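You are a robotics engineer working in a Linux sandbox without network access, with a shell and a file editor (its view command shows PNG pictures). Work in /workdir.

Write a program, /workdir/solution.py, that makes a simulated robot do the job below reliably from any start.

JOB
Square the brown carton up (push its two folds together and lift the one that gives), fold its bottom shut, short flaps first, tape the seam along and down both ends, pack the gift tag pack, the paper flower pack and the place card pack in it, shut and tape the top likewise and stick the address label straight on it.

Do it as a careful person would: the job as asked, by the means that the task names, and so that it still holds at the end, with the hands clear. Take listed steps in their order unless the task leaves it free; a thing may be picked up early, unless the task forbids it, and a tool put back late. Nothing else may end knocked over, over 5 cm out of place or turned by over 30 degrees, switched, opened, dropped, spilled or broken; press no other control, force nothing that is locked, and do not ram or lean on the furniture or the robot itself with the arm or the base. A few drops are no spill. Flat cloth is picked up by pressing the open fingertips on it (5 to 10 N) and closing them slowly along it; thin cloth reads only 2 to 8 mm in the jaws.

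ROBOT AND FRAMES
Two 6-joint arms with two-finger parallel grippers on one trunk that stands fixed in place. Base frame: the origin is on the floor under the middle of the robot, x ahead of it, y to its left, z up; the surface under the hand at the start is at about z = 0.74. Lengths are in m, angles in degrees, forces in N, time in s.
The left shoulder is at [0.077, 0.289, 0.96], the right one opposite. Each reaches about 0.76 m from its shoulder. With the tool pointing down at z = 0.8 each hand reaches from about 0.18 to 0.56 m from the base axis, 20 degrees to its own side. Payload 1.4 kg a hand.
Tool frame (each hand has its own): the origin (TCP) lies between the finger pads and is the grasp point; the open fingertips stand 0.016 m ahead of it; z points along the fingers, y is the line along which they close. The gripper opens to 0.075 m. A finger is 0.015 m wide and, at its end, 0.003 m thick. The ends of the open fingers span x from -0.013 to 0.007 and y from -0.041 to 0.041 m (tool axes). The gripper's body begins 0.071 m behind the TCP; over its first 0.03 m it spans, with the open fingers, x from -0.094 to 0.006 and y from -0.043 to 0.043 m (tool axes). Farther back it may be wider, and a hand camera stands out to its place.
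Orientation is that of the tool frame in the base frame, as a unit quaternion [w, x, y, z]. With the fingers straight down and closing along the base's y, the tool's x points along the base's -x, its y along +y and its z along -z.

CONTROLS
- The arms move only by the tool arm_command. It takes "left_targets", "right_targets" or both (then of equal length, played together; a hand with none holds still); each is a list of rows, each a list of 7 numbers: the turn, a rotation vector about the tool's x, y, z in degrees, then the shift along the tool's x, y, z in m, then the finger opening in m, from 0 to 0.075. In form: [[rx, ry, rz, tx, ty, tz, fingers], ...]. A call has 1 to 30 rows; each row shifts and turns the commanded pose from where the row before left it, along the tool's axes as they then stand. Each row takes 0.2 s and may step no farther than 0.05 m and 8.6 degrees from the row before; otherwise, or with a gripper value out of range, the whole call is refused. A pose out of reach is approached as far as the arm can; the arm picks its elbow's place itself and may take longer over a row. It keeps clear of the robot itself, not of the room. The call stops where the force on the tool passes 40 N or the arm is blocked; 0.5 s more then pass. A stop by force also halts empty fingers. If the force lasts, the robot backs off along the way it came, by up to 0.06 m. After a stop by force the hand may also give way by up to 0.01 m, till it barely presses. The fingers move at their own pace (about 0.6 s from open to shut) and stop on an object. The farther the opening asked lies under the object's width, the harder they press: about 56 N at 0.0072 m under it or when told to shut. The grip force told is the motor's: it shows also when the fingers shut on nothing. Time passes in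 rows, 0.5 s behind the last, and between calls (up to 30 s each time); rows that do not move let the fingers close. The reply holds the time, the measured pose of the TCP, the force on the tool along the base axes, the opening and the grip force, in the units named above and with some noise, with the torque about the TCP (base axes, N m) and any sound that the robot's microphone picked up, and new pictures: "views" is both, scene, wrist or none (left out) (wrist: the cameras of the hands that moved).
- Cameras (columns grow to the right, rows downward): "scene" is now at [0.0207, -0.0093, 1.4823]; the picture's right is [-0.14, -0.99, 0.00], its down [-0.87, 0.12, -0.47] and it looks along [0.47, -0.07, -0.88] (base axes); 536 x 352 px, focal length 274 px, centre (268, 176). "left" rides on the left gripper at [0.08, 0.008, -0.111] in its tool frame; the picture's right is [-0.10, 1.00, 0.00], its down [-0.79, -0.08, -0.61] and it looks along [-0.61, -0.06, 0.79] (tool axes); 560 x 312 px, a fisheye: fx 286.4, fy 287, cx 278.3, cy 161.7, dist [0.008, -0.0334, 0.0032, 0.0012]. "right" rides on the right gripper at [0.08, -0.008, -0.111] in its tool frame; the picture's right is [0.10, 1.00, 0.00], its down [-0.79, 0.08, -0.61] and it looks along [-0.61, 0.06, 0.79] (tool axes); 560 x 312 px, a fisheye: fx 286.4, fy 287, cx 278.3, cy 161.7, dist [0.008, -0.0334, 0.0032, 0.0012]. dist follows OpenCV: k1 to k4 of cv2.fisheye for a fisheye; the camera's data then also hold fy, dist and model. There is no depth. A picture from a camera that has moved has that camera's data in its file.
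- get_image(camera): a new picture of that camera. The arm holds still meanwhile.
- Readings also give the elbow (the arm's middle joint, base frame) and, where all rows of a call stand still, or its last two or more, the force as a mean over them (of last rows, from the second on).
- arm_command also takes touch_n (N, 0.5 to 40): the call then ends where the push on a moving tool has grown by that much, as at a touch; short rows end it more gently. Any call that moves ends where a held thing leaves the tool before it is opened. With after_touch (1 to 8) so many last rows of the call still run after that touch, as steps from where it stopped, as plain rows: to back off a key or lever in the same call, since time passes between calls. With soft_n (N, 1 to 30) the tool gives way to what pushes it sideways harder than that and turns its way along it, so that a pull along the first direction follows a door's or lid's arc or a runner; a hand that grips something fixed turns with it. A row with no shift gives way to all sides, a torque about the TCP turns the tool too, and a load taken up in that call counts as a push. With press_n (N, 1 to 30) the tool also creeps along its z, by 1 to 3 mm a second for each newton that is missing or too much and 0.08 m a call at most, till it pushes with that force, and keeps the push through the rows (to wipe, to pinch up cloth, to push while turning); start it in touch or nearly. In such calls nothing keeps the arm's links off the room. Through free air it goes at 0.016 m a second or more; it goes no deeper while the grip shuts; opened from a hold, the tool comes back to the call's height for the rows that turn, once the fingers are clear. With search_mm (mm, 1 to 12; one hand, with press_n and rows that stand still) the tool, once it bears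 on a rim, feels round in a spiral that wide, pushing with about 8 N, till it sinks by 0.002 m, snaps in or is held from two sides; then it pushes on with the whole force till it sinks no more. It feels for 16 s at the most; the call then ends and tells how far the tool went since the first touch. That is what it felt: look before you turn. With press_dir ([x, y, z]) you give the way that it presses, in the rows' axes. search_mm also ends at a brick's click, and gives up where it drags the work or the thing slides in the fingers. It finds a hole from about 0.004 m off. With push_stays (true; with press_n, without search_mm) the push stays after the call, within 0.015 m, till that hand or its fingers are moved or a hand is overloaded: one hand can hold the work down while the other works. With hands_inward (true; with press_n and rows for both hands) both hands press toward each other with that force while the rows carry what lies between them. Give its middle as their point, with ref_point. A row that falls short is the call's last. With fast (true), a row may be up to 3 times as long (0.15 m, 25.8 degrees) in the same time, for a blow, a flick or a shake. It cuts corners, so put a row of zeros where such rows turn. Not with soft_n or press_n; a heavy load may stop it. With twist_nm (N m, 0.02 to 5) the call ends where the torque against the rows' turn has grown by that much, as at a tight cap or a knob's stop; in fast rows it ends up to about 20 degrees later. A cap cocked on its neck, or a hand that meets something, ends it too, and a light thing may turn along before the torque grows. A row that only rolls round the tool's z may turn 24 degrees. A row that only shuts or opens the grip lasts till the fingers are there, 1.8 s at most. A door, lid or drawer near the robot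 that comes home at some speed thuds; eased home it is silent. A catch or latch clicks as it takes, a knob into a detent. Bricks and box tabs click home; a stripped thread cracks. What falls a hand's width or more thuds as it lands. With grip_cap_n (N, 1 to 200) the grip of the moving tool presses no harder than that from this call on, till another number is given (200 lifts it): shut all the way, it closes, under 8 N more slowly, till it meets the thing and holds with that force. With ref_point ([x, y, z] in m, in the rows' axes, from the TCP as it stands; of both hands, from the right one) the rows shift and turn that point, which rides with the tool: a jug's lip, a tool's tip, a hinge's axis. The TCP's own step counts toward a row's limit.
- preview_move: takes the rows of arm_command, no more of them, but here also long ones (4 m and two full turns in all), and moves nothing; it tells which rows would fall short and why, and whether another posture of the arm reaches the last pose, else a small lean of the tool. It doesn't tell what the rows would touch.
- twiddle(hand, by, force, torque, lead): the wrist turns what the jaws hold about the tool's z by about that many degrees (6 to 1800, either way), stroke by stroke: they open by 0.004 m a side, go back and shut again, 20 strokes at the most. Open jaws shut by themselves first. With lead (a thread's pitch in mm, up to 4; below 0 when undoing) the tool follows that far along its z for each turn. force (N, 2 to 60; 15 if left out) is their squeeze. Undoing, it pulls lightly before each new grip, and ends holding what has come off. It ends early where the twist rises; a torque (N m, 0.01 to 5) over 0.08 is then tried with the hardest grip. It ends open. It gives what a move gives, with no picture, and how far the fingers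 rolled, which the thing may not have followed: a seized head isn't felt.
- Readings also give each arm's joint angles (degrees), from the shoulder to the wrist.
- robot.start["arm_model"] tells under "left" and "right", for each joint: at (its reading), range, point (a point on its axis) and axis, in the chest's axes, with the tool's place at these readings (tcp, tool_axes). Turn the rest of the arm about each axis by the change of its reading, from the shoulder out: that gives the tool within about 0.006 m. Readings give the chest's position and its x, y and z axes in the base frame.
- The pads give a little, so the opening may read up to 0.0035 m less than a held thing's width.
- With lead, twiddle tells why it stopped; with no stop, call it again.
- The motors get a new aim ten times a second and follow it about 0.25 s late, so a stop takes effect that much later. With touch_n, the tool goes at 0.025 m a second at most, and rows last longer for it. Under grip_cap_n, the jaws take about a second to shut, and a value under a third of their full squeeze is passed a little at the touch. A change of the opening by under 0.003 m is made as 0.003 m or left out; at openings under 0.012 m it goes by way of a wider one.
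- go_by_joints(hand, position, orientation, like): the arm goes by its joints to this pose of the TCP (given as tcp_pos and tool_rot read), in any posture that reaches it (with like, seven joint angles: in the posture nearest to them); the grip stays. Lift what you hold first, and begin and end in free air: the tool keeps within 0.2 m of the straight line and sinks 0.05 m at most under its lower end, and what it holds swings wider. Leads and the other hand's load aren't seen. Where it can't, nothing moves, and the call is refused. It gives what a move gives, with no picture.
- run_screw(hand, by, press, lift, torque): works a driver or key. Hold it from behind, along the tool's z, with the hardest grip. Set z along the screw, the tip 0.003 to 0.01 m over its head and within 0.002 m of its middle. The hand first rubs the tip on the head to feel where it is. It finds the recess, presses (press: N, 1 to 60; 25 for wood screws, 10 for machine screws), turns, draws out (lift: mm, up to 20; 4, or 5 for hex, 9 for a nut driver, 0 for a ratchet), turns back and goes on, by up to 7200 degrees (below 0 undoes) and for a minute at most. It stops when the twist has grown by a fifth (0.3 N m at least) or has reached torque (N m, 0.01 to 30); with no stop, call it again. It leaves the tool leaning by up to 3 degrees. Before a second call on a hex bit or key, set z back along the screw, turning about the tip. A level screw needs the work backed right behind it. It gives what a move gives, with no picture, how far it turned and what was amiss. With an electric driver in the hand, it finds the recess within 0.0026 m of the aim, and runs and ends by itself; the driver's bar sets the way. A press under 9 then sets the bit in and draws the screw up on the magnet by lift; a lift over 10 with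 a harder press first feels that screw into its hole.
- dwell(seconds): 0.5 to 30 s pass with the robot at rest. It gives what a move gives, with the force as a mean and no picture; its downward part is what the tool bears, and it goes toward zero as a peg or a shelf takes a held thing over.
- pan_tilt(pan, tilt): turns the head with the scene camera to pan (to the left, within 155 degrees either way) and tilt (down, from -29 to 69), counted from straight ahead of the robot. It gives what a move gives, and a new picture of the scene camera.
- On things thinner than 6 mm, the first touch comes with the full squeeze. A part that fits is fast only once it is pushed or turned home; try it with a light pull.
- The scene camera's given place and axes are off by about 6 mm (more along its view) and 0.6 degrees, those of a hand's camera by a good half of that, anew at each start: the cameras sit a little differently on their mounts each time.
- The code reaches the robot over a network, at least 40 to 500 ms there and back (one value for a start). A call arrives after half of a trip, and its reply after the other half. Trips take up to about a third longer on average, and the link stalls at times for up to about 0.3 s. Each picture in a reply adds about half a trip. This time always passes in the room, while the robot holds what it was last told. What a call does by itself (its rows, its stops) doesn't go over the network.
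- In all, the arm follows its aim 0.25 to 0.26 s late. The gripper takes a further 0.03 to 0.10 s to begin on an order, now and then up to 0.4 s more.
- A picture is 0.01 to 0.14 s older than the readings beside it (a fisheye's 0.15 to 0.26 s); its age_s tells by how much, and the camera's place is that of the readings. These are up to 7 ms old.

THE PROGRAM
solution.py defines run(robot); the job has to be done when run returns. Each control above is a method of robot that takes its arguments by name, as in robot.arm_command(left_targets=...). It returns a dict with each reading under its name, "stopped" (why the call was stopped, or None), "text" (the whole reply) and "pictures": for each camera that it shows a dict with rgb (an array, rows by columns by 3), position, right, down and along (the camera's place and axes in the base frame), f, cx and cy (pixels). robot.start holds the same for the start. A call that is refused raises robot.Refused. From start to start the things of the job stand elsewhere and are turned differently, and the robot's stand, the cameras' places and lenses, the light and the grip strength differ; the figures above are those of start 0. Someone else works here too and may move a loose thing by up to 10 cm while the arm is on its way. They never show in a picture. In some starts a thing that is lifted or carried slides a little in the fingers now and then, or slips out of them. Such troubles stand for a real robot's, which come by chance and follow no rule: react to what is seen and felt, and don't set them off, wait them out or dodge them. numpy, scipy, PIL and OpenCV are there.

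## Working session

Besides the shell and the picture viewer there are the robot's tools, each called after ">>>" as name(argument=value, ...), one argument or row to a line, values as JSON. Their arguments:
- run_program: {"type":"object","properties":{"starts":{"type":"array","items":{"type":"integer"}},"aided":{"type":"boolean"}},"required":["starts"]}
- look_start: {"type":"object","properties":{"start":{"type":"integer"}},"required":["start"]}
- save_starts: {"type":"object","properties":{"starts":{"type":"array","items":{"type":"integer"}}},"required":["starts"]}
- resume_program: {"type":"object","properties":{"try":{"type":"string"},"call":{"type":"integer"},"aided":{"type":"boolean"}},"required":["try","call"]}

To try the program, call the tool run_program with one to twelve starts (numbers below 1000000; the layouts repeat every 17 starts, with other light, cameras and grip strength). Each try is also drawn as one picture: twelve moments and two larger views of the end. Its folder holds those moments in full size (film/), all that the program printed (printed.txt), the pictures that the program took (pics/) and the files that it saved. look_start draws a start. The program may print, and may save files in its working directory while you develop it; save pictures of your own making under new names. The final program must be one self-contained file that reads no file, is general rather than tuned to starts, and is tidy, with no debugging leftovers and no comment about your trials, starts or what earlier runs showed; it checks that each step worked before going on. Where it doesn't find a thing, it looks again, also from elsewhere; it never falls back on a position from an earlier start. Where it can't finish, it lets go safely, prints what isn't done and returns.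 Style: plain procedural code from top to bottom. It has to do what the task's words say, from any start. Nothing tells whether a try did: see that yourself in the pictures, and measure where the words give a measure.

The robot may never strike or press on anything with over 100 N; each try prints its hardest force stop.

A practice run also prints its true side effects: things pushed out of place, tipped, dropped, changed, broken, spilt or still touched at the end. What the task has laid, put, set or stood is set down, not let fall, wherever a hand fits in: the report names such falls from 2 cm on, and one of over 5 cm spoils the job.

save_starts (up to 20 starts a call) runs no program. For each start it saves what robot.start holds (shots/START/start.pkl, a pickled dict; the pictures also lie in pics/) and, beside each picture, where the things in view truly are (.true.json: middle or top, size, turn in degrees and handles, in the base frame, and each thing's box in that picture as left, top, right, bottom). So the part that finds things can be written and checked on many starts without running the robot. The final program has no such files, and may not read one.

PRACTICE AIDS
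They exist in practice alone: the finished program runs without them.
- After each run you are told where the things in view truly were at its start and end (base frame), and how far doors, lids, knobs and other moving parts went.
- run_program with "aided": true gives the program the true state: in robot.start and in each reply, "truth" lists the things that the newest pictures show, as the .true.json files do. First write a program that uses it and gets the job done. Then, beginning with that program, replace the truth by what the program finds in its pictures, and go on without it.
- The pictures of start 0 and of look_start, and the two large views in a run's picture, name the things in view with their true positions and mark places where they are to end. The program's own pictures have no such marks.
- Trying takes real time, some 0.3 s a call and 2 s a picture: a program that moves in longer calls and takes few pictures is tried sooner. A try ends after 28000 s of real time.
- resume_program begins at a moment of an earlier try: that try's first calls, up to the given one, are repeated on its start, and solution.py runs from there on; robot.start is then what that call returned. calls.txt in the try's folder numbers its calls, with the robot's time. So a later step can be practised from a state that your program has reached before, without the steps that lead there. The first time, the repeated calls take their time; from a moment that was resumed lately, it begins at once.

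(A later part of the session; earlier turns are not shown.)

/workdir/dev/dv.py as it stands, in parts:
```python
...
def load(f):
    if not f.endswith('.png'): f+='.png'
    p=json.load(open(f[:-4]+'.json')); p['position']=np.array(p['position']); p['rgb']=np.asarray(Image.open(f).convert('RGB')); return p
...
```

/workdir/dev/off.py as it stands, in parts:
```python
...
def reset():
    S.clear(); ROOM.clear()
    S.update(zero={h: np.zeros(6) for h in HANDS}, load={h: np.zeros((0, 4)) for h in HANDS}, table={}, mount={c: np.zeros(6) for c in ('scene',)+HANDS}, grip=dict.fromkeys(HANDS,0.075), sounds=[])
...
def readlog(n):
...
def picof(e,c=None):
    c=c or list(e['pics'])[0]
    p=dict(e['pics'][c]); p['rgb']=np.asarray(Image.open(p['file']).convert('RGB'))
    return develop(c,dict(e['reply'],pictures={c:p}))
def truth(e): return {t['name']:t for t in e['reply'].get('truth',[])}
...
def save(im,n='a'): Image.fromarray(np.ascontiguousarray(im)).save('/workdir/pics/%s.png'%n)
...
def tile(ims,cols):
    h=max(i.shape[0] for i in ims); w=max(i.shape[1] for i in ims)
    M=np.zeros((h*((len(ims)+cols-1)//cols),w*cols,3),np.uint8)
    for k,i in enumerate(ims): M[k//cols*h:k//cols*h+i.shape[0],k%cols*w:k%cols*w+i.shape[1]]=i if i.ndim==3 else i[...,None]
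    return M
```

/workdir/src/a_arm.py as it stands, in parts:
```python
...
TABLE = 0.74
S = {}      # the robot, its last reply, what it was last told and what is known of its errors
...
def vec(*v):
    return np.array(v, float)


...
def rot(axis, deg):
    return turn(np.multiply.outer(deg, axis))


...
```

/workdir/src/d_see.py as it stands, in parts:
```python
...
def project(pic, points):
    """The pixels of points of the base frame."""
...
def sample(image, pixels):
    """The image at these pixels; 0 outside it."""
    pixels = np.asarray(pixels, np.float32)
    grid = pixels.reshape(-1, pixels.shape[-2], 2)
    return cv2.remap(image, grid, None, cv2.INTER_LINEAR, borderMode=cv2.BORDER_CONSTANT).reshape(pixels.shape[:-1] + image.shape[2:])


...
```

>>> run_program(
  starts=[17,18,19,20,21,22,23,24,25],
  aided=true,
)

```text
start 17: the program ran to its end; ended at 5 s after 2 calls; force stops 0; side effects: none; picture: runs/062_start17/film.png
truly, at the start (base frame, m): brown carton middle [0.417, -0.15, 0.742], turned -90.0 degrees; gift tag pack middle [0.37, 0.026, 0.752], turned 28.0 degrees; brown carton inside top [0.377, -0.15, 0.818], turned -90.0 degrees; paper flower pack middle [0.328, 0.137, 0.757], turned -158.0 degrees; place card pack middle [0.443, 0.137, 0.755], turned -147.0 degrees; address label middle [0.544, 0.1, 0.815], turned -90.0 degrees; brown carton left bottom flap middle [0.337, -0.115, 0.748], turned to 0.0 degrees (shut 90.0, open 0.0); brown carton front bottom flap middle [0.333, -0.15, 0.742], turned to 0.0 degrees (shut 90.0, open 0.0); brown carton left wall middle [0.417, -0.115, 0.748], turned to 2.0 degrees (shut 90.0, open 0.0); brown carton back bottom flap middle [0.333, -0.3, 0.751],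 turned to 0.0 degrees (shut 90.0, open 0.0); brown carton back wall middle [0.417, -0.3, 0.751], turned to 178.0 degrees (shut 90.0, open 0.0); brown carton left top flap middle [0.497, -0.115, 0.748], turned to 0.0 degrees (shut 90.0, open 0.0); brown carton front top flap middle [0.501, -0.15, 0.742], turned to 0.0 degrees (shut 90.0, open 0.0); brown carton back top flap middle [0.501, -0.3, 0.751], turned to 0.0 degrees (shut 90.0, open 0.0)
truly, at the end (base frame, m): brown carton middle [0.417, -0.15, 0.742], turned -90.0 degrees; gift tag pack middle [0.37, 0.026, 0.752], turned 28.0 degrees; brown carton inside top [0.377, -0.15, 0.818], turned -90.0 degrees; paper flower pack middle [0.328, 0.137, 0.757], turned -158.0 degrees; place card pack middle [0.443, 0.137, 0.755], turned -147.0 degrees; address label middle [0.544, 0.1, 0.815], turned -90.0 degrees; brown carton right bottom flap middle [0.337, -0.335, 0.744], turned to -0.0 degrees (shut 90.0, open 0.0); brown carton back bottom flap middle [0.333, -0.3, 0.751], turned to 0.0 degrees (shut 90.0, open 0.0); blue tape gun middle [0.457, -0.514, 0.769], turned 0.0 degrees; brown carton back wall middle [0.417, -0.3, 0.751], turned to 178.0 degrees (shut 90.0, open 0.0)
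truly, parts that move: brown carton left bottom flap turns from 90 (shut) to 0 (open) degrees: 0 at the start, 0 to 0 on the way, 0 at the end; brown carton front bottom flap turns from 90 (shut) to 0 (open) degrees: 0 at the start, 0 to 0 on the way, 0 at the end; brown carton left wall turns from 90 (shut) to 0 (open) degrees: 2 at the start, 2 to 2 on the way, 2 at the end; brown carton back bottom flap turns from 90 (shut) to 0 (open) degrees: 0 at the start, 0 to 0 on the way, 0 at the end; brown carton back wall turns from 90 (shut) to 0 (open) degrees: 178 at the start, 178 to 178 on the way, 178 at the end; brown carton left top flap turns from 90 (shut) to 0 (open) degrees: 0 at the start, 0 to 0 on the way, 0 at the end; brown carton front top flap turns from 90 (shut) to 0 (open) degrees: 0 at the start, 0 to 0 on the way, 0 at the end; brown carton back top flap turns from 90 (shut) to 0 (open) degrees: 0 at the start, 0 to 0 on the way, 0 at the end

start 18: the program ran to its end; ended at 5 s after 2 calls; force stops 0; side effects: none; picture: runs/062_start18/film.png
truly, at the start (base frame, m): brown carton middle [0.417, -0.05, 0.742], turned -90.0 degrees; gift tag pack middle [0.326, 0.119, 0.752], turned 93.0 degrees; brown carton inside top [0.377, -0.05, 0.818], turned -90.0 degrees; paper flower pack middle [0.307, 0.288, 0.757], turned 103.0 degrees; place card pack middle [0.431, 0.183, 0.755], turned -134.0 degrees; address label middle [0.544, 0.2, 0.815], turned -90.0 degrees; brown carton front bottom flap middle [0.333, -0.05, 0.742], turned to 0.0 degrees (shut 90.0, open 0.0); brown carton left bottom flap middle [0.337, -0.015, 0.748], turned to 0.0 degrees (shut 90.0, open 0.0); brown carton back bottom flap middle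 [0.333, -0.2, 0.751], turned to 0.0 degrees (shut 90.0, open 0.0); brown carton left wall middle [0.417, -0.015, 0.748], turned to 2.0 degrees (shut 90.0, open 0.0); brown carton back wall middle [0.417, -0.2, 0.751], turned to 178.0 degrees (shut 90.0, open 0.0); brown carton left top flap middle [0.497, -0.015, 0.748], turned to 0.0 degrees (shut 90.0, open 0.0); brown carton front top flap middle [0.501, -0.05, 0.742], turned to 0.0 degrees (shut 90.0, open 0.0); brown carton back top flap middle [0.501, -0.2, 0.751], turned to 0.0 degrees (shut 90.0, open 0.0); label feeder middle [0.577, 0.2, 0.777], turned -90.0 degrees; blue tape gun middle [0.457, -0.414, 0.769], turned 0.0 degrees
truly, at the end (base frame, m): brown carton middle [0.417, -0.05, 0.742], turned -90.0 degrees; gift tag pack middle [0.326, 0.119, 0.752], turned 93.0 degrees; brown carton inside top [0.377, -0.05, 0.818], turned -90.0 degrees; paper flower pack middle [0.307, 0.288, 0.757], turned 103.0 degrees; place card pack middle [0.431, 0.183, 0.755], turned -134.0 degrees; address label middle [0.544, 0.2, 0.815], turned -90.0 degrees; blue tape gun middle [0.457, -0.414, 0.769], turned 0.0 degrees
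truly, parts that move: brown carton front bottom flap turns from 90 (shut) to 0 (open) degrees: 0 at the start, 0 to 0 on the way, 0 at the end; brown carton left bottom flap turns from 90 (shut) to 0 (open) degrees: 0 at the start, 0 to 0 on the way, 0 at the end; brown carton back bottom flap turns from 90 (shut) to 0 (open) degrees: 0 at the start, 0 to 0 on the way, 0 at the end; brown carton left wall turns from 90 (shut) to 0 (open) degrees: 2 at the start, 2 to 2 on the way, 2 at the end; brown carton back wall turns from 90 (shut) to 0 (open) degrees: 178 at the start, 178 to 178 on the way, 178 at the end; brown carton left top flap turns from 90 (shut) to 0 (open) degrees: 0 at the start, 0 to 0 on the way, 0 at the end; brown carton front top flap turns from 90 (shut) to 0 (open) degrees: 0 at the start, 0 to 0 on the way, 0 at the end; brown carton back top flap turns from 90 (shut) to 0 (open) degrees: 0 at the start, 0 to 0 on the way, 0 at the end

start 19: the program ran to its end; ended at 5 s after 2 calls; force stops 0; side effects: none; picture: runs/062_start19/film.png
truly, at the start (base frame, m): brown carton middle [0.396, -0.132, 0.742], turned -94.0 degrees; gift tag pack middle [0.262, 0.032, 0.752], turned 57.0 degrees; brown carton inside top [0.357, -0.129, 0.818], turned -94.0 degrees; paper flower pack middle [0.288, 0.159, 0.757], turned -113.0 degrees; place card pack middle [0.409, 0.145, 0.755], turned 158.0 degrees; address label middle [0.524, 0.096, 0.815], turned -92.0 degrees; brown carton left bottom flap middle [0.319, -0.091, 0.748], turned to 0.0 degrees (shut 90.0, open 0.0); brown carton front bottom flap middle [0.313, -0.125, 0.742], turned to 0.0 degrees (shut 90.0, open 0.0); brown carton left wall middle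 [0.399, -0.097, 0.748], turned to 2.0 degrees (shut 90.0, open 0.0); brown carton back bottom flap middle [0.302, -0.275, 0.751], turned to 0.0 degrees (shut 90.0, open 0.0); brown carton back wall middle [0.385, -0.281, 0.751], turned to 178.0 degrees (shut 90.0, open 0.0); label feeder middle [0.557, 0.095, 0.777], turned -92.0 degrees; brown carton left top flap middle [0.479, -0.102, 0.748], turned to 0.0 degrees (shut 90.0, open 0.0); brown carton front top flap middle [0.48, -0.138, 0.742], turned to 0.0 degrees (shut 90.0, open 0.0); brown carton back top flap middle [0.469, -0.287, 0.751], turned to 0.0 degrees (shut 90.0, open 0.0); blue tape gun middle [0.397, -0.48, 0.769], turned 3.0 degrees
truly, at the end (base frame, m): brown carton middle [0.396, -0.132, 0.742], turned -94.0 degrees; gift tag pack middle [0.262, 0.032, 0.752], turned 57.0 degrees; brown carton inside top [0.357, -0.129, 0.818], turned -94.0 degrees; paper flower pack middle [0.288, 0.159, 0.757], turned -113.0 degrees; place card pack middle [0.409, 0.145, 0.755], turned 158.0 degrees; address label middle [0.524, 0.096, 0.815], turned -92.0 degrees; blue tape gun middle [0.397, -0.48, 0.769], turned 3.0 degrees; brown carton right bottom flap middle [0.303, -0.31, 0.744], turned to -0.0 degrees (shut 90.0, open 0.0); brown carton back bottom flap middle [0.302, -0.275, 0.751], turned to 0.0 degrees (shut 90.0, open 0.0); brown carton right wall middle [0.383, -0.316, 0.744], turned to 2.0 degrees (shut 90.0, open 0.0); brown carton back wall middle [0.385, -0.281, 0.751], turned to 178.0 degrees (shut 90.0, open 0.0)
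truly, parts that move: brown carton left bottom flap turns from 90 (shut) to 0 (open) degrees: 0 at the start, 0 to 0 on the way, 0 at the end; brown carton front bottom flap turns from 90 (shut) to 0 (open) degrees: 0 at the start, 0 to 0 on the way, 0 at the end; brown carton left wall turns from 90 (shut) to 0 (open) degrees: 2 at the start, 2 to 2 on the way, 2 at the end; brown carton back bottom flap turns from 90 (shut) to 0 (open) degrees: 0 at the start, 0 to 0 on the way, 0 at the end; brown carton back wall turns from 90 (shut) to 0 (open) degrees: 178 at the start, 178 to 178 on the way, 178 at the end; brown carton left top flap turns from 90 (shut) to 0 (open) degrees: 0 at the start, 0 to 0 on the way, 0 at the end; brown carton front top flap turns from 90 (shut) to 0 (open) degrees: 0 at the start, 0 to 0 on the way, 0 at the end; brown carton back top flap turns from 90 (shut) to 0 (open) degrees: 0 at the start, 0 to 0 on the way, 0 at the end

start 20: the program ran to its end; ended at 5 s after 2 calls; force stops 0; side effects: none; picture: runs/062_start20/film.png
truly, at the start (base frame, m): brown carton middle [0.323, -0.203, 0.742], turned -59.0 degrees; gift tag pack middle [0.259, 0.058, 0.752], turned -83.0 degrees; brown carton inside top [0.289, -0.223, 0.818], turned -59.0 degrees; paper flower pack middle [0.283, 0.206, 0.757], turned 104.0 degrees; place card pack middle [0.387, 0.127, 0.755], turned -81.0 degrees; address label middle [0.498, 0.131, 0.815], turned -94.0 degrees; brown carton left wall middle [0.305, -0.173, 0.748], turned to 2.0 degrees (shut 90.0, open 0.0); brown carton left top flap middle [0.374, -0.132, 0.748], turned to 0.0 degrees (shut 90.0, open 0.0); brown carton front top flap middle [0.395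, -0.16, 0.742], turned to 0.0 degrees (shut 90.0, open 0.0); brown carton left bottom flap middle [0.236, -0.213, 0.748], turned to 0.0 degrees (shut 90.0, open 0.0); brown carton front bottom flap middle [0.251, -0.246, 0.742], turned to 0.0 degrees (shut 90.0, open 0.0); brown carton back wall middle [0.399, -0.332, 0.751], turned to 178.0 degrees (shut 90.0, open 0.0); brown carton back top flap middle [0.471, -0.289, 0.751], turned to 0.0 degrees (shut 90.0, open 0.0); brown carton back bottom flap middle [0.327, -0.375, 0.751], turned to 0.0 degrees (shut 90.0, open 0.0); label feeder middle [0.531, 0.129, 0.777], turned -94.0 degrees; carton leaflet middle [0.729, -0.212, 0.873], turned -90.0 degrees
truly, at the end (base frame, m): brown carton middle [0.323, -0.203, 0.742], turned -59.0 degrees; gift tag pack middle [0.259, 0.058, 0.752], turned -83.0 degrees; brown carton inside top [0.289, -0.223, 0.818], turned -59.0 degrees; paper flower pack middle [0.283, 0.206, 0.757], turned 104.0 degrees; place card pack middle [0.387, 0.127, 0.755], turned -81.0 degrees; address label middle [0.498, 0.131, 0.815], turned -94.0 degrees; brown carton back bottom flap middle [0.327, -0.375, 0.751], turned to 0.0 degrees (shut 90.0, open 0.0); brown carton right bottom flap middle [0.348, -0.403, 0.744], turned to -0.0 degrees (shut 90.0, open 0.0); brown carton front bottom flap middle [0.251, -0.246, 0.742], turned to 0.0 degrees (shut 90.0, open 0.0); brown carton back wall middle [0.399, -0.332, 0.751], turned to 178.0 degrees (shut 90.0, open 0.0); blue tape gun middle [0.49, -0.538, 0.769], turned 11.0 degrees; brown carton left bottom flap middle [0.236, -0.213, 0.748], turned to 0.0 degrees (shut 90.0, open 0.0)
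truly, parts that move: brown carton left wall turns from 90 (shut) to 0 (open) degrees: 2 at the start, 2 to 2 on the way, 2 at the end; brown carton left top flap turns from 90 (shut) to 0 (open) degrees: 0 at the start, 0 to 0 on the way, 0 at the end; brown carton front top flap turns from 90 (shut) to 0 (open) degrees: 0 at the start, 0 to 0 on the way, 0 at the end; brown carton left bottom flap turns from 90 (shut) to 0 (open) degrees: 0 at the start, 0 to 0 on the way, 0 at the end; brown carton front bottom flap turns from 90 (shut) to 0 (open) degrees: 0 at the start, 0 to 0 on the way, 0 at the end; brown carton back wall turns from 90 (shut) to 0 (open) degrees: 178 at the start, 178 to 178 on the way, 178 at the end; brown carton back top flap turns from 90 (shut) to 0 (open) degrees: 0 at the start, 0 to 0 on the way, 0 at the end; brown carton back bottom flap turns from 90 (shut) to 0 (open) degrees: 0 at the start, 0 to 0 on the way, 0 at the end

start 21: the program ran to its end; ended at 4 s after 2 calls; force stops 0; side effects: none; picture: runs/062_start21/film.png
truly, at the start (base frame, m): brown carton middle [0.441, -0.18, 0.742], turned -88.0 degrees; gift tag pack middle [0.337, 0.038, 0.752], turned -52.0 degrees; brown carton inside top [0.401, -0.181, 0.818], turned -88.0 degrees; paper flower pack middle [0.337, 0.193, 0.757], turned 14.0 degrees; place card pack middle [0.457, 0.089, 0.755], turned -79.0 degrees; address label middle [0.563, 0.113, 0.815], turned -97.0 degrees; brown carton front bottom flap middle [0.357, -0.183, 0.742], turned to 0.0 degrees (shut 90.0, open 0.0); brown carton left bottom flap middle [0.36, -0.148, 0.748], turned to 0.0 degrees (shut 90.0, open 0.0); brown carton left wall middle [0.44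, -0.145, 0.748], turned to 2.0 degrees (shut 90.0, open 0.0); brown carton back bottom flap middle [0.362, -0.333, 0.751], turned to 0.0 degrees (shut 90.0, open 0.0); brown carton back wall middle [0.446, -0.33, 0.751], turned to 178.0 degrees (shut 90.0, open 0.0); brown carton left top flap middle [0.52, -0.142, 0.748], turned to 0.0 degrees (shut 90.0, open 0.0); brown carton front top flap middle [0.525, -0.177, 0.742], turned to 0.0 degrees (shut 90.0, open 0.0); brown carton back top flap middle [0.53, -0.327, 0.751], turned to 0.0 degrees (shut 90.0, open 0.0); blue tape gun middle [0.491, -0.518, 0.769], turned -2.0 degrees; label feeder middle [0.596, 0.109, 0.777], turned -97.0 degrees
truly, at the end (base frame, m): brown carton middle [0.441, -0.18, 0.742], turned -88.0 degrees; gift tag pack middle [0.337, 0.038, 0.752], turned -52.0 degrees; brown carton inside top [0.401, -0.181, 0.818], turned -88.0 degrees; paper flower pack middle [0.337, 0.193, 0.757], turned 14.0 degrees; place card pack middle [0.457, 0.089, 0.755], turned -79.0 degrees; address label middle [0.563, 0.113, 0.815], turned -97.0 degrees; brown carton right bottom flap middle [0.367, -0.368, 0.744], turned to -0.0 degrees (shut 90.0, open 0.0); brown carton back bottom flap middle [0.362, -0.333, 0.751], turned to 0.0 degrees (shut 90.0, open 0.0); blue tape gun middle [0.491, -0.518, 0.769], turned -2.0 degrees; brown carton back wall middle [0.446, -0.33, 0.751], turned to 178.0 degrees (shut 90.0, open 0.0)
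truly, parts that move: brown carton front bottom flap turns from 90 (shut) to 0 (open) degrees: 0 at the start, 0 to 0 on the way, 0 at the end; brown carton left bottom flap turns from 90 (shut) to 0 (open) degrees: 0 at the start, 0 to 0 on the way, 0 at the end; brown carton left wall turns from 90 (shut) to 0 (open) degrees: 2 at the start, 2 to 2 on the way, 2 at the end; brown carton back bottom flap turns from 90 (shut) to 0 (open) degrees: 0 at the start, 0 to 0 on the way, 0 at the end; brown carton back wall turns from 90 (shut) to 0 (open) degrees: 178 at the start, 178 to 178 on the way, 178 at the end; brown carton left top flap turns from 90 (shut) to 0 (open) degrees: 0 at the start, 0 to 0 on the way, 0 at the end; brown carton front top flap turns from 90 (shut) to 0 (open) degrees: 0 at the start, 0 to 0 on the way, 0 at the end; brown carton back top flap turns from 90 (shut) to 0 (open) degrees: 0 at the start, 0 to 0 on the way, 0 at the end

start 22: the program ran to its end; ended at 5 s after 2 calls; force stops 0; side effects: none; picture: runs/062_start22/film.png
truly, at the start (base frame, m): brown carton middle [0.456, -0.123, 0.742], turned -90.0 degrees; gift tag pack middle [0.342, 0.095, 0.752], turned 160.0 degrees; brown carton inside top [0.417, -0.123, 0.818], turned -90.0 degrees; paper flower pack middle [0.344, 0.216, 0.757], turned -131.0 degrees; place card pack middle [0.457, 0.116, 0.755], turned 68.0 degrees; address label middle [0.575, 0.132, 0.815], turned -57.0 degrees; brown carton front bottom flap middle [0.373, -0.124, 0.742], turned to 0.0 degrees (shut 90.0, open 0.0); brown carton left bottom flap middle [0.376, -0.088, 0.748], turned to 0.0 degrees (shut 90.0, open 0.0); brown carton back bottom flap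 middle [0.373, -0.273, 0.751], turned to 0.0 degrees (shut 90.0, open 0.0); brown carton left wall middle [0.456, -0.088, 0.748], turned to 2.0 degrees (shut 90.0, open 0.0); brown carton back wall middle [0.457, -0.273, 0.751], turned to 178.0 degrees (shut 90.0, open 0.0); label feeder middle [0.603, 0.15, 0.777], turned -57.0 degrees; brown carton left top flap middle [0.536, -0.088, 0.748], turned to 0.0 degrees (shut 90.0, open 0.0); brown carton front top flap middle [0.54, -0.123, 0.742], turned to 0.0 degrees (shut 90.0, open 0.0); brown carton back top flap middle [0.54, -0.273, 0.751], turned to 0.0 degrees (shut 90.0, open 0.0)
truly, at the end (base frame, m): brown carton middle [0.456, -0.123, 0.742], turned -90.0 degrees; gift tag pack middle [0.342, 0.095, 0.752], turned 160.0 degrees; brown carton inside top [0.417, -0.123, 0.818], turned -90.0 degrees; paper flower pack middle [0.344, 0.216, 0.757], turned -131.0 degrees; place card pack middle [0.457, 0.116, 0.755], turned 68.0 degrees; address label middle [0.575, 0.132, 0.815], turned -57.0 degrees; blue tape gun middle [0.439, -0.541, 0.769], turned -2.0 degrees; brown carton right bottom flap middle [0.377, -0.309, 0.744], turned to -0.0 degrees (shut 90.0, open 0.0); brown carton back bottom flap middle [0.373, -0.273, 0.751], turned to 0.0 degrees (shut 90.0, open 0.0)
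truly, parts that move: brown carton front bottom flap turns from 90 (shut) to 0 (open) degrees: 0 at the start, 0 to 0 on the way, 0 at the end; brown carton left bottom flap turns from 90 (shut) to 0 (open) degrees: 0 at the start, 0 to 0 on the way, 0 at the end; brown carton back bottom flap turns from 90 (shut) to 0 (open) degrees: 0 at the start, 0 to 0 on the way, 0 at the end; brown carton left wall turns from 90 (shut) to 0 (open) degrees: 2 at the start, 2 to 2 on the way, 2 at the end; brown carton back wall turns from 90 (shut) to 0 (open) degrees: 178 at the start, 178 to 178 on the way, 178 at the end; brown carton left top flap turns from 90 (shut) to 0 (open) degrees: 0 at the start, 0 to 0 on the way, 0 at the end; brown carton front top flap turns from 90 (shut) to 0 (open) degrees: 0 at the start, 0 to 0 on the way, 0 at the end; brown carton back top flap turns from 90 (shut) to 0 (open) degrees: 0 at the start, 0 to 0 on the way, 0 at the end

start 23: the program ran to its end; ended at 4 s after 2 calls; force stops 0; side effects: none; picture: runs/062_start23/film.png
truly, at the start (base frame, m): brown carton middle [0.433, -0.206, 0.742], turned -85.0 degrees; gift tag pack middle [0.306, -0.029, 0.752], turned -80.0 degrees; brown carton inside top [0.394, -0.209, 0.818], turned -85.0 degrees; paper flower pack middle [0.355, 0.135, 0.757], turned 76.0 degrees; place card pack middle [0.464, 0.098, 0.755], turned 61.0 degrees; address label middle [0.577, 0.051, 0.815], turned -83.0 degrees; brown carton front bottom flap middle [0.35, -0.214, 0.742], turned to 0.0 degrees (shut 90.0, open 0.0); brown carton left bottom flap middle [0.35, -0.178, 0.748], turned to 0.0 degrees (shut 90.0, open 0.0); brown carton back bottom flap middle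 [0.364, -0.363, 0.751], turned to 0.0 degrees (shut 90.0, open 0.0); brown carton left wall middle [0.43, -0.171, 0.748], turned to 2.0 degrees (shut 90.0, open 0.0); brown carton back wall middle [0.447, -0.355, 0.751], turned to 178.0 degrees (shut 90.0, open 0.0); brown carton left top flap middle [0.51, -0.163, 0.748], turned to 0.0 degrees (shut 90.0, open 0.0); brown carton front top flap middle [0.517, -0.198, 0.742], turned to 0.0 degrees (shut 90.0, open 0.0); brown carton back top flap middle [0.531, -0.347, 0.751], turned to 0.0 degrees (shut 90.0, open 0.0); blue tape gun middle [0.504, -0.569, 0.769], turned 4.0 degrees
truly, at the end (base frame, m): brown carton middle [0.433, -0.206, 0.742], turned -85.0 degrees; gift tag pack middle [0.306, -0.029, 0.752], turned -80.0 degrees; brown carton inside top [0.394, -0.209, 0.818], turned -85.0 degrees; paper flower pack middle [0.355, 0.135, 0.757], turned 76.0 degrees; place card pack middle [0.464, 0.098, 0.755], turned 61.0 degrees; address label middle [0.577, 0.051, 0.815], turned -83.0 degrees; brown carton right bottom flap middle [0.371, -0.397, 0.744], turned to -0.0 degrees (shut 90.0, open 0.0); brown carton back bottom flap middle [0.364, -0.363, 0.751], turned to 0.0 degrees (shut 90.0, open 0.0); brown carton back wall middle [0.447, -0.355, 0.751], turned to 178.0 degrees (shut 90.0, open 0.0); blue tape gun middle [0.504, -0.569, 0.769], turned 4.0 degrees
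truly, parts that move: brown carton front bottom flap turns from 90 (shut) to 0 (open) degrees: 0 at the start, 0 to 0 on the way, 0 at the end; brown carton left bottom flap turns from 90 (shut) to 0 (open) degrees: 0 at the start, 0 to 0 on the way, 0 at the end; brown carton back bottom flap turns from 90 (shut) to 0 (open) degrees: 0 at the start, 0 to 0 on the way, 0 at the end; brown carton left wall turns from 90 (shut) to 0 (open) degrees: 2 at the start, 2 to 2 on the way, 2 at the end; brown carton back wall turns from 90 (shut) to 0 (open) degrees: 178 at the start, 178 to 178 on the way, 178 at the end; brown carton left top flap turns from 90 (shut) to 0 (open) degrees: 0 at the start, 0 to 0 on the way, 0 at the end; brown carton front top flap turns from 90 (shut) to 0 (open) degrees: 0 at the start, 0 to 0 on the way, 0 at the end; brown carton back top flap turns from 90 (shut) to 0 (open) degrees: 0 at the start, 0 to 0 on the way, 0 at the end

start 24: the program ran to its end; ended at 4 s after 2 calls; force stops 0; side effects: none; picture: runs/062_start24/film.png
truly, at the start (base frame, m): brown carton middle [0.471, -0.185, 0.742], turned -90.0 degrees; gift tag pack middle [0.335, -0.015, 0.752], turned 26.0 degrees; brown carton inside top [0.432, -0.185, 0.818], turned -90.0 degrees; paper flower pack middle [0.336, 0.154, 0.757], turned -107.0 degrees; place card pack middle [0.436, 0.04, 0.755], turned 97.0 degrees; address label middle [0.563, 0.067, 0.815], turned -79.0 degrees; brown carton back bottom flap middle [0.389, -0.335, 0.751], turned to 0.0 degrees (shut 90.0, open 0.0); brown carton front bottom flap middle [0.388, -0.186, 0.742], turned to 0.0 degrees (shut 90.0, open 0.0); brown carton left bottom flap middle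 [0.391, -0.15, 0.748], turned to 0.0 degrees (shut 90.0, open 0.0); brown carton back wall middle [0.473, -0.335, 0.751], turned to 178.0 degrees (shut 90.0, open 0.0); brown carton left wall middle [0.471, -0.15, 0.748], turned to 2.0 degrees (shut 90.0, open 0.0); brown carton back top flap middle [0.557, -0.334, 0.751], turned to 0.0 degrees (shut 90.0, open 0.0); brown carton front top flap middle [0.555, -0.184, 0.742], turned to 0.0 degrees (shut 90.0, open 0.0); brown carton left top flap middle [0.551, -0.149, 0.748], turned to 0.0 degrees (shut 90.0, open 0.0); blue tape gun middle [0.498, -0.571, 0.769], turned 3.0 degrees; carton leaflet middle [0.776, -0.228, 0.873], turned -89.0 degrees
truly, at the end (base frame, m): brown carton middle [0.471, -0.185, 0.742], turned -90.0 degrees; gift tag pack middle [0.335, -0.015, 0.752], turned 26.0 degrees; brown carton inside top [0.432, -0.185, 0.818], turned -90.0 degrees; paper flower pack middle [0.336, 0.154, 0.757], turned -107.0 degrees; place card pack middle [0.436, 0.04, 0.755], turned 97.0 degrees; address label middle [0.563, 0.067, 0.815], turned -79.0 degrees; brown carton right bottom flap middle [0.393, -0.371, 0.744], turned to -0.0 degrees (shut 90.0, open 0.0); brown carton back bottom flap middle [0.389, -0.335, 0.751], turned to 0.0 degrees (shut 90.0, open 0.0); blue tape gun middle [0.498, -0.571, 0.769], turned 3.0 degrees
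truly, parts that move: brown carton back bottom flap turns from 90 (shut) to 0 (open) degrees: 0 at the start, 0 to 0 on the way, 0 at the end; brown carton front bottom flap turns from 90 (shut) to 0 (open) degrees: 0 at the start, 0 to 0 on the way, 0 at the end; brown carton left bottom flap turns from 90 (shut) to 0 (open) degrees: 0 at the start, 0 to 0 on the way, 0 at the end; brown carton back wall turns from 90 (shut) to 0 (open) degrees: 178 at the start, 178 to 178 on the way, 178 at the end; brown carton left wall turns from 90 (shut) to 0 (open) degrees: 2 at the start, 2 to 2 on the way, 2 at the end; brown carton back top flap turns from 90 (shut) to 0 (open) degrees: 0 at the start, 0 to 0 on the way, 0 at the end; brown carton front top flap turns from 90 (shut) to 0 (open) degrees: 0 at the start, 0 to 0 on the way, 0 at the end; brown carton left top flap turns from 90 (shut) to 0 (open) degrees: 0 at the start, 0 to 0 on the way, 0 at the end

start 25: the program ran to its end; ended at 5 s after 2 calls; force stops 0; side effects: none; picture: runs/062_start25/film.png
truly, at the start (base frame, m): brown carton middle [0.303, -0.14, 0.742], turned -86.0 degrees; gift tag pack middle [0.221, 0.04, 0.752], turned -95.0 degrees; brown carton inside top [0.263, -0.142, 0.818], turned -86.0 degrees; paper flower pack middle [0.212, 0.163, 0.757], turned -102.0 degrees; place card pack middle [0.328, 0.085, 0.755], turned 113.0 degrees; address label middle [0.483, 0.095, 0.815], turned -79.0 degrees; brown carton back wall middle [0.312, -0.289, 0.751], turned to 178.0 degrees (shut 90.0, open 0.0); brown carton back top flap middle [0.396, -0.284, 0.751], turned to 0.0 degrees (shut 90.0, open 0.0); brown carton front top flap middle [0.386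, -0.134, 0.742], turned to 0.0 degrees (shut 90.0, open 0.0); brown carton left wall middle [0.3, -0.104, 0.748], turned to 2.0 degrees (shut 90.0, open 0.0); brown carton left top flap middle [0.38, -0.099, 0.748], turned to 0.0 degrees (shut 90.0, open 0.0); brown carton back bottom flap middle [0.228, -0.294, 0.751], turned to 0.0 degrees (shut 90.0, open 0.0); brown carton front bottom flap middle [0.219, -0.145, 0.742], turned to 0.0 degrees (shut 90.0, open 0.0); brown carton left bottom flap middle [0.221, -0.11, 0.748], turned to 0.0 degrees (shut 90.0, open 0.0); label feeder middle [0.516, 0.102, 0.777], turned -79.0 degrees; blue tape gun middle [0.364, -0.493, 0.769], turned -4.0 degrees
truly, at the end (base frame, m): brown carton middle [0.303, -0.14, 0.742], turned -86.0 degrees; gift tag pack middle [0.221, 0.04, 0.752], turned -95.0 degrees; brown carton inside top [0.263, -0.142, 0.818], turned -86.0 degrees; paper flower pack middle [0.212, 0.163, 0.757], turned -102.0 degrees; place card pack middle [0.328, 0.085, 0.755], turned 113.0 degrees; address label middle [0.483, 0.095, 0.815], turned -79.0 degrees; blue tape gun middle [0.364, -0.493, 0.769], turned -4.0 degrees; brown carton right bottom flap middle [0.234, -0.329, 0.744], turned to -0.0 degrees (shut 90.0, open 0.0); brown carton back bottom flap middle [0.228, -0.294, 0.751], turned to 0.0 degrees (shut 90.0, open 0.0); brown carton right wall middle [0.314, -0.324, 0.744], turned to 2.0 degrees (shut 90.0, open 0.0); brown carton back wall middle [0.312, -0.289, 0.751], turned to 178.0 degrees (shut 90.0, open 0.0); brown carton right top flap middle [0.394, -0.319, 0.744], turned to -0.0 degrees (shut 90.0, open 0.0); brown carton back top flap middle [0.396, -0.284, 0.751], turned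 to 0.0 degrees (shut 90.0, open 0.0)
truly, parts that move: brown carton back wall turns from 90 (shut) to 0 (open) degrees: 178 at the start, 178 to 178 on the way, 178 at the end; brown carton back top flap turns from 90 (shut) to 0 (open) degrees: 0 at the start, 0 to 0 on the way, 0 at the end; brown carton front top flap turns from 90 (shut) to 0 (open) degrees: 0 at the start, 0 to 0 on the way, 0 at the end; brown carton left wall turns from 90 (shut) to 0 (open) degrees: 2 at the start, 2 to 2 on the way, 2 at the end; brown carton left top flap turns from 90 (shut) to 0 (open) degrees: 0 at the start, 0 to 0 on the way, 0 at the end; brown carton back bottom flap turns from 90 (shut) to 0 (open) degrees: 0 at the start, 0 to 0 on the way, 0 at the end; brown carton front bottom flap turns from 90 (shut) to 0 (open) degrees: 0 at the start, 0 to 0 on the way, 0 at the end; brown carton left bottom flap turns from 90 (shut) to 0 (open) degrees: 0 at the start, 0 to 0 on the way, 0 at the end
```

```bash
cd /workdir; cat > /tmp/c4.py <<'E'
exec(open('/workdir/dev/off.py').read())
ims=[]
for run in ('062_start20','062_start25','061_start9','061_start13'):
    reset(); L=readlog(run)
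    p=[picof(e) for e in L if 'scene' in e['pics']][0]
    ims+=[p['rgb']]
save(tile(ims,2))
E
python3 /tmp/c4.py
```

```text
(no output)
```

View /workdir/pics/a.png

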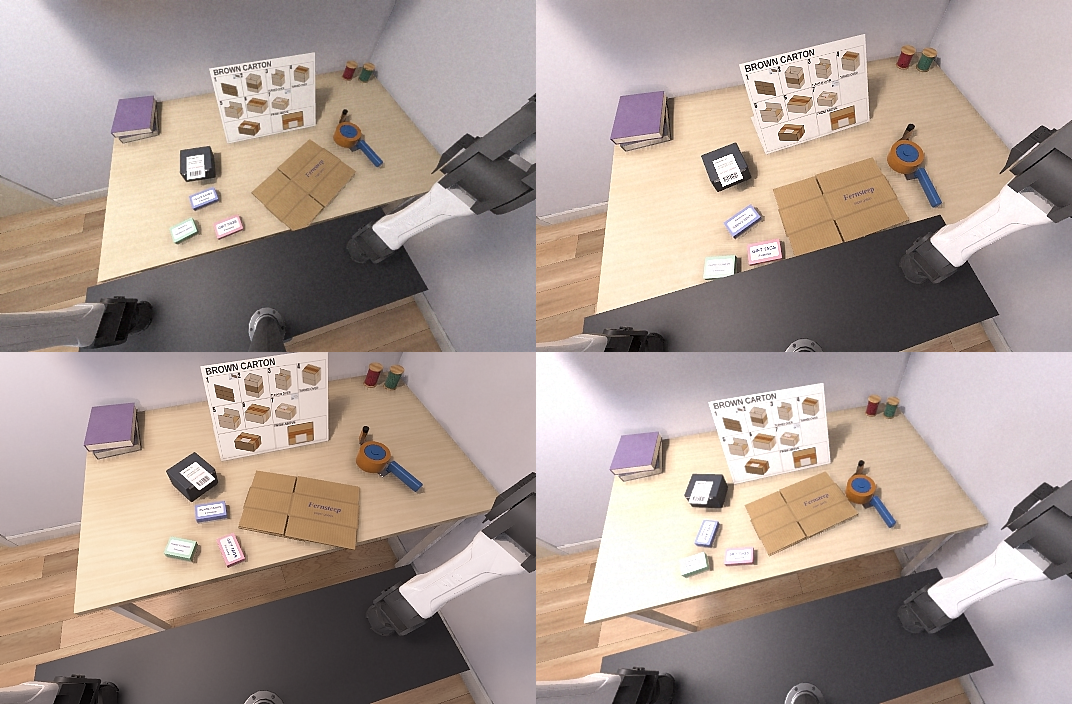

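```bash
cd /workdir; cat > /tmp/c5.py <<'E'
exec(open('/workdir/dev/off.py').read())
def things(s):
    T={}
    for f in glob.glob('/workdir/shots/%d/pics/*.true.json'%s):
        for t in json.load(open(f))['things']: T[t['name']]=t
    for d in glob.glob('/workdir/runs/021_start%d'%s):
        f=open(d+'/log.pkl','rb')
        while True:
            try: e=pickle.load(f)
            except EOFError: break
        for t in e[4]['truth']: T[t['name']]=t
    if 'brown carton' not in T:
        t=T['brown carton inside']; T['brown carton']=dict(centre=list(np.array(t['top'])+rot(Z,t['yaw'])@vec(0,0.04,-0.076)),yaw=t['yaw'])
    return T
LAY=[things(s) for s in range(17)]
for r in glob.glob('/workdir/runs/06[12]_*'):
    s=int(r.split('start')[1])%17
    for e in readlog(os.path.basename(r))[:3]: LAY[s].update(truth(e))
pickle.dump(LAY,open('/workdir/dev/lay.pkl','wb'))
for s in range(17): print(s,[(n[:8],t['centre'][:2],t['yaw'],t['size']) for n,t in LAY[s].items() if 'leafl' in n],[k for k in ('label feeder','blue tape gun') if k not in LAY[s]])
ims=[]
for run in ('062_start20','062_start25','061_start9','061_start13','062_start18','062_start22','062_start23'):
    reset(); L=readlog(run); T=LAY[int(run.split('start')[1])%17]
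    p=[picof(e) for e in L if 'scene' in e['pics']][0]
    row=[]
    for n in ('gift tag pack','paper flower pack','place card pack','label feeder'):
        u,v=project(p,vec(*T[n]['centre'])).round().astype(int)
        row.append(cv2.resize(p['rgb'][v-26:v+26,u-26:u+26],None,fx=3,fy=3,interpolation=0))
    ims.append(np.vstack(row))
save(np.hstack(ims))
E
python3 /tmp/c5.py
```

```text
0 [] []
1 [] []
2 [] []
3 [] []
4 [] []
5 [('carton l', [0.778, -0.216], -89.0, [0.42, 0.193, 0.265])] []
6 [] ['label feeder']
7 [] ['label feeder']
8 [] []
9 [] ['label feeder']
10 [] ['label feeder', 'blue tape gun']
11 [] ['label feeder', 'blue tape gun']
12 [] ['label feeder']
13 [('carton l', [0.825, -0.105], -88.0, [0.42, 0.193, 0.265])] []
14 [] ['blue tape gun']
15 [('carton l', [0.677, -0.1], -90.0, [0.42, 0.193, 0.265])] ['blue tape gun']
16 [] ['blue tape gun']Traceback (most recent call last):
  File "/tmp/c5.py", line 27, in <module>
    u,v=project(p,vec(*T[n]['centre'])).round().astype(int)
                       ~^^^
KeyError: 'label feeder'
```

View /workdir/pics/a.png

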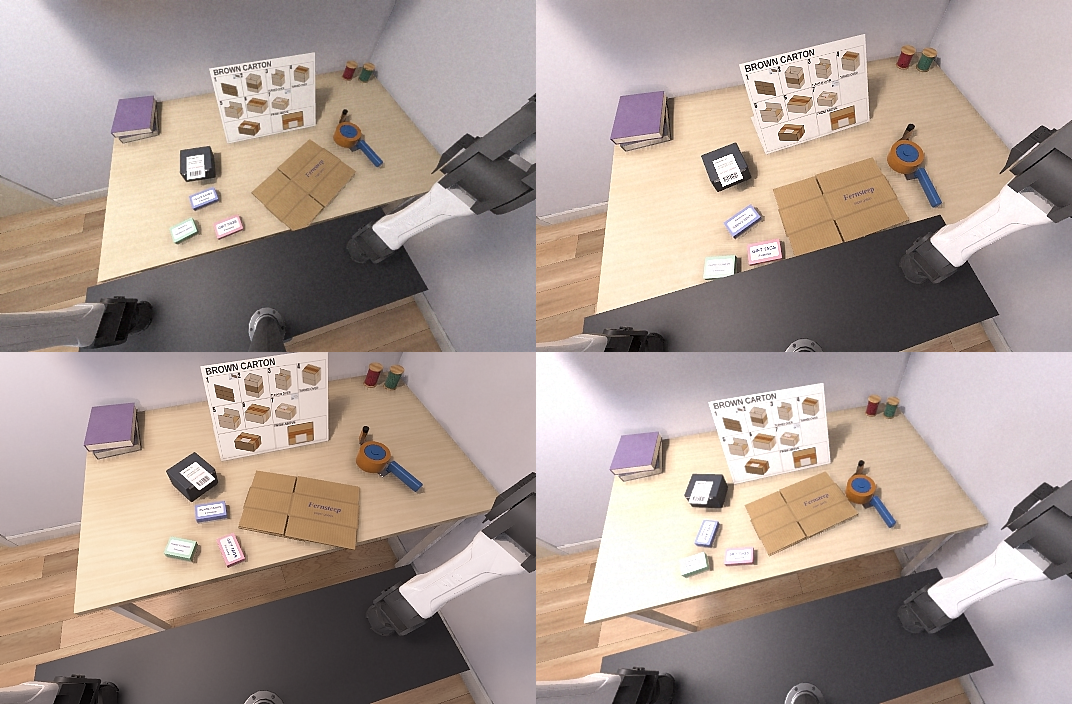

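```bash
cd /workdir; cat >> dev/off.py <<'E'
if os.path.exists('/workdir/pics/a.png'): os.remove('/workdir/pics/a.png')
if os.path.exists('/workdir/dev/lay.pkl'): LAY=pickle.load(open('/workdir/dev/lay.pkl','rb'))
E
python3 - <<'E'
exec(open('/workdir/dev/off.py').read())
for T in LAY:
    if 'label feeder' not in T:
        t=T['address label']; c=vec(*t['centre'])+rot(Z,t['yaw'])@Y*0.033; c[2]=0.777
        T['label feeder']=dict(centre=c.round(3).tolist(),yaw=t['yaw'],size=[0.12,0.118,0.075])
for s,T in enumerate(LAY): print(s,T['brown carton']['centre'][:2],T['brown carton']['yaw'],[(n[:5],t['centre'][:2],t['yaw']) for n,t in T.items() if n in('label feeder','blue tape gun','carton leaflet')])
pickle.dump(LAY,open('/workdir/dev/lay.pkl','wb'))
ims=[]
for run in ('062_start20','062_start25','061_start9','061_start13','062_start18','062_start22','062_start23'):
    reset(); L=readlog(run); T=LAY[int(run.split('start')[1])%17]
    p=[picof(e) for e in L if 'scene' in e['pics']][0]
    row=[]
    for n in ('gift tag pack','paper flower pack','place card pack','label feeder'):
        u,v=project(p,vec(*T[n]['centre'])).round().astype(int)
        row.append(cv2.resize(p['rgb'][v-26:v+26,u-26:u+26],None,fx=3,fy=3,interpolation=0))
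    ims.append(np.vstack(row))
save(np.hstack(ims))
E
```

```text
0 [0.417, -0.15] -90.0 [('label', [0.577, 0.1], -90.0), ('blue ', [0.457, -0.514], 0.0)]
1 [0.417, -0.05] -90.0 [('label', [0.577, 0.2], -90.0), ('blue ', [0.457, -0.414], 0.0)]
2 [0.396, -0.132] -94.0 [('label', [0.557, 0.095], -92.0), ('blue ', [0.397, -0.48], 3.0)]
3 [0.323, -0.203] -59.0 [('label', [0.531, 0.129], -94.0), ('blue ', [0.49, -0.538], 11.0)]
4 [0.441, -0.18] -88.0 [('label', [0.596, 0.109], -97.0), ('blue ', [0.491, -0.518], -2.0)]
5 [0.456, -0.123] -90.0 [('label', [0.603, 0.15], -57.0), ('blue ', [0.439, -0.541], -2.0), ('carto', [0.778, -0.216], -89.0)]
6 [0.433, -0.206] -85.0 [('blue ', [0.504, -0.569], 4.0), ('label', [0.61, 0.055], -83.0)]
7 [0.471, -0.185] -90.0 [('blue ', [0.498, -0.571], 3.0), ('label', [0.595, 0.073], -79.0)]
8 [0.303, -0.14] -86.0 [('label', [0.516, 0.102], -79.0), ('blue ', [0.364, -0.493], -4.0)]
9 [0.499, -0.193] -118.0 [('blue ', [0.556, -0.59], 20.0), ('label', [0.649, 0.063], -59.0)]
10 [0.458, -0.274] -79.0 [('label', [0.605, 0.098], -84.0)]
11 [0.519, -0.173] -92.0 [('label', [0.652, 0.053], -93.0)]
12 [0.435, -0.229] -81.0 [('blue ', [0.494, -0.563], 7.0), ('label', [0.657, 0.067], -67.0)]
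13 [0.512, -0.057] -77.0 [('label', [0.679, 0.2], -107.0), ('blue ', [0.511, -0.389], 7.0), ('carto', [0.825, -0.105], -88.0)]
14 [0.453, -0.186] -78.0 [('label', [0.564, 0.064], -79.0)]
15 [0.317, -0.05] -90.0 [('label', [0.477, 0.2], -90.0), ('carto', [0.677, -0.1], -90.0)]
16 [0.419, -0.159] -101.0 [('label', [0.548, 0.157], -78.0)]
```

View /workdir/pics/a.png

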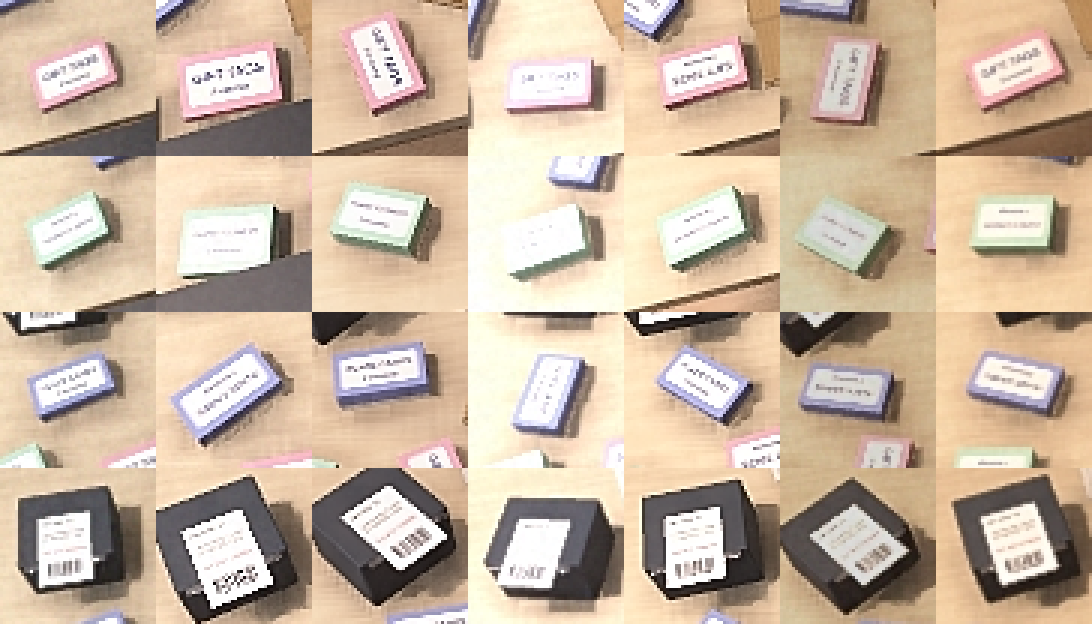

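```bash
cd /workdir; cat > /tmp/c6.py <<'E'
exec(open('/workdir/dev/off.py').read())
runs=[os.path.basename(r) for r in sorted(glob.glob('/workdir/runs/06[12]_*'))]
import matplotlib
E
python3 /tmp/c6.py 2>&1 | tail -1; cat > /tmp/c6.py <<'E'
exec(open('/workdir/dev/off.py').read())
runs=[os.path.basename(r) for r in sorted(glob.glob('/workdir/runs/06[12]_*'))]
ims=[]
for run in runs[1:]:
    reset(); L=readlog(run); T=LAY[int(run.split('start')[1])%17]
    p=[picof(e) for e in L if 'scene' in e['pics']][0]
    im=np.full((200,280,3),255,np.uint8)
    for a in np.arange(-1.5,1.3,0.5): cv2.line(im,(int(160+a*100),0),(int(160+a*100),200),(200,200,200))
    for a in np.arange(-0.4,0.41,0.2): cv2.line(im,(0,int(100-a*200)),(280,int(100-a*200)),(200,200,200))
    for n,r in (('gift tag pack',18),('paper flower pack',18),('place card pack',18),('blue tape gun',40),('brown carton',25)):
        u,v=project(p,vec(*T[n]['centre'])).round().astype(int)
        sl=np.s_[v-r:v+r,u-r:u+r]
        for w,g,c,l in zip(p['warm'][sl].ravel(),p['green'][sl].ravel(),p['rgb'][sl].reshape(-1,3),p['light'][sl].ravel()):
            if l>-1.5: im[int(np.clip(100-g*200,0,199)),int(np.clip(160+w*100,0,279))]=np.minimum(c,215)
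    cv2.putText(im,run[4:]+' %.2f %.2f %.1f'%tuple(S['table']['scene']),(2,12),0,0.4,(0,0,0))
    ims.append(im)
save(tile(ims,4))
E
python3 /tmp/c6.py
```

```text
ModuleNotFoundError: No module named 'matplotlib'
```

View /workdir/pics/a.png

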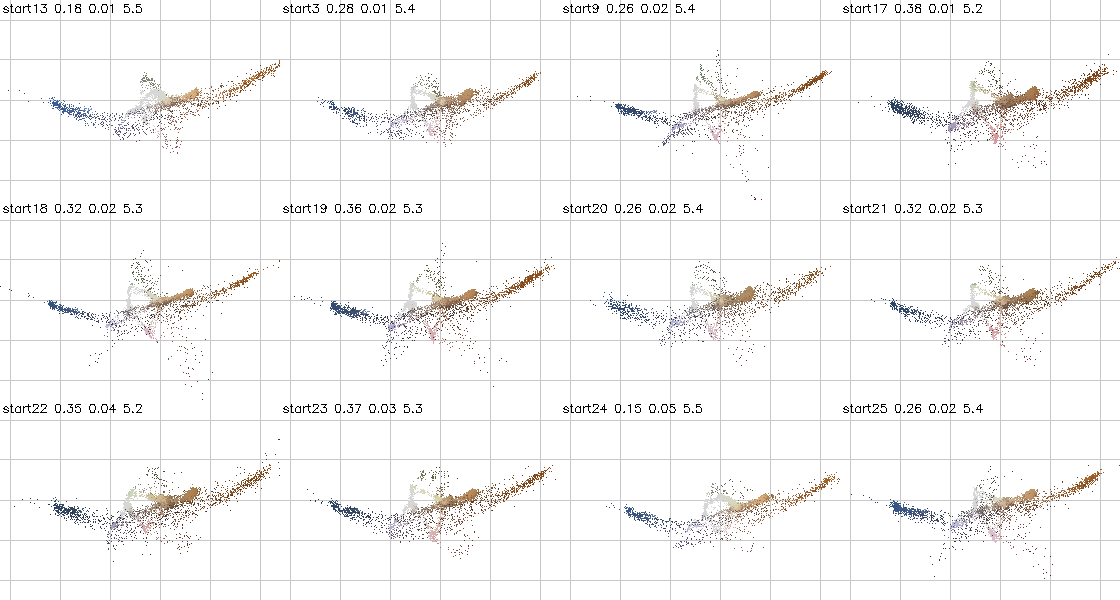

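```bash
cd /workdir; cat > /tmp/c7.py <<'E'
exec(open('/workdir/dev/off.py').read())
ims=[]
for run in ('062_start17','061_start9'):
    reset(); L=readlog(run)
    p=[picof(e) for e in L if 'scene' in e['pics']][0]
    xs=np.arange(1.15,0.1,-0.0025); ys=np.arange(0.65,-1.0,-0.0025)
    G=np.stack([*np.meshgrid(xs,ys,indexing='ij'),np.full((len(xs),len(ys)),TABLE)],-1)
    im=sample(p['rgb'],project(p,G)).copy()
    for x in np.arange(0.2,1.11,0.1):
        for y in np.arange(-0.9,0.61,0.1): cv2.circle(im,(int((0.65-y)/0.0025),int((1.15-x)/0.0025)),2 if abs(y)>0.01 and abs(x-0.5)>0.01 else 3,(255,0,0) if abs(y)>0.01 and abs(x-0.5)>0.01 else (0,0,255),-1)
    ims.append(im)
save(tile(ims,2))
E
python3 /tmp/c7.py
```

```text
(no output)
```

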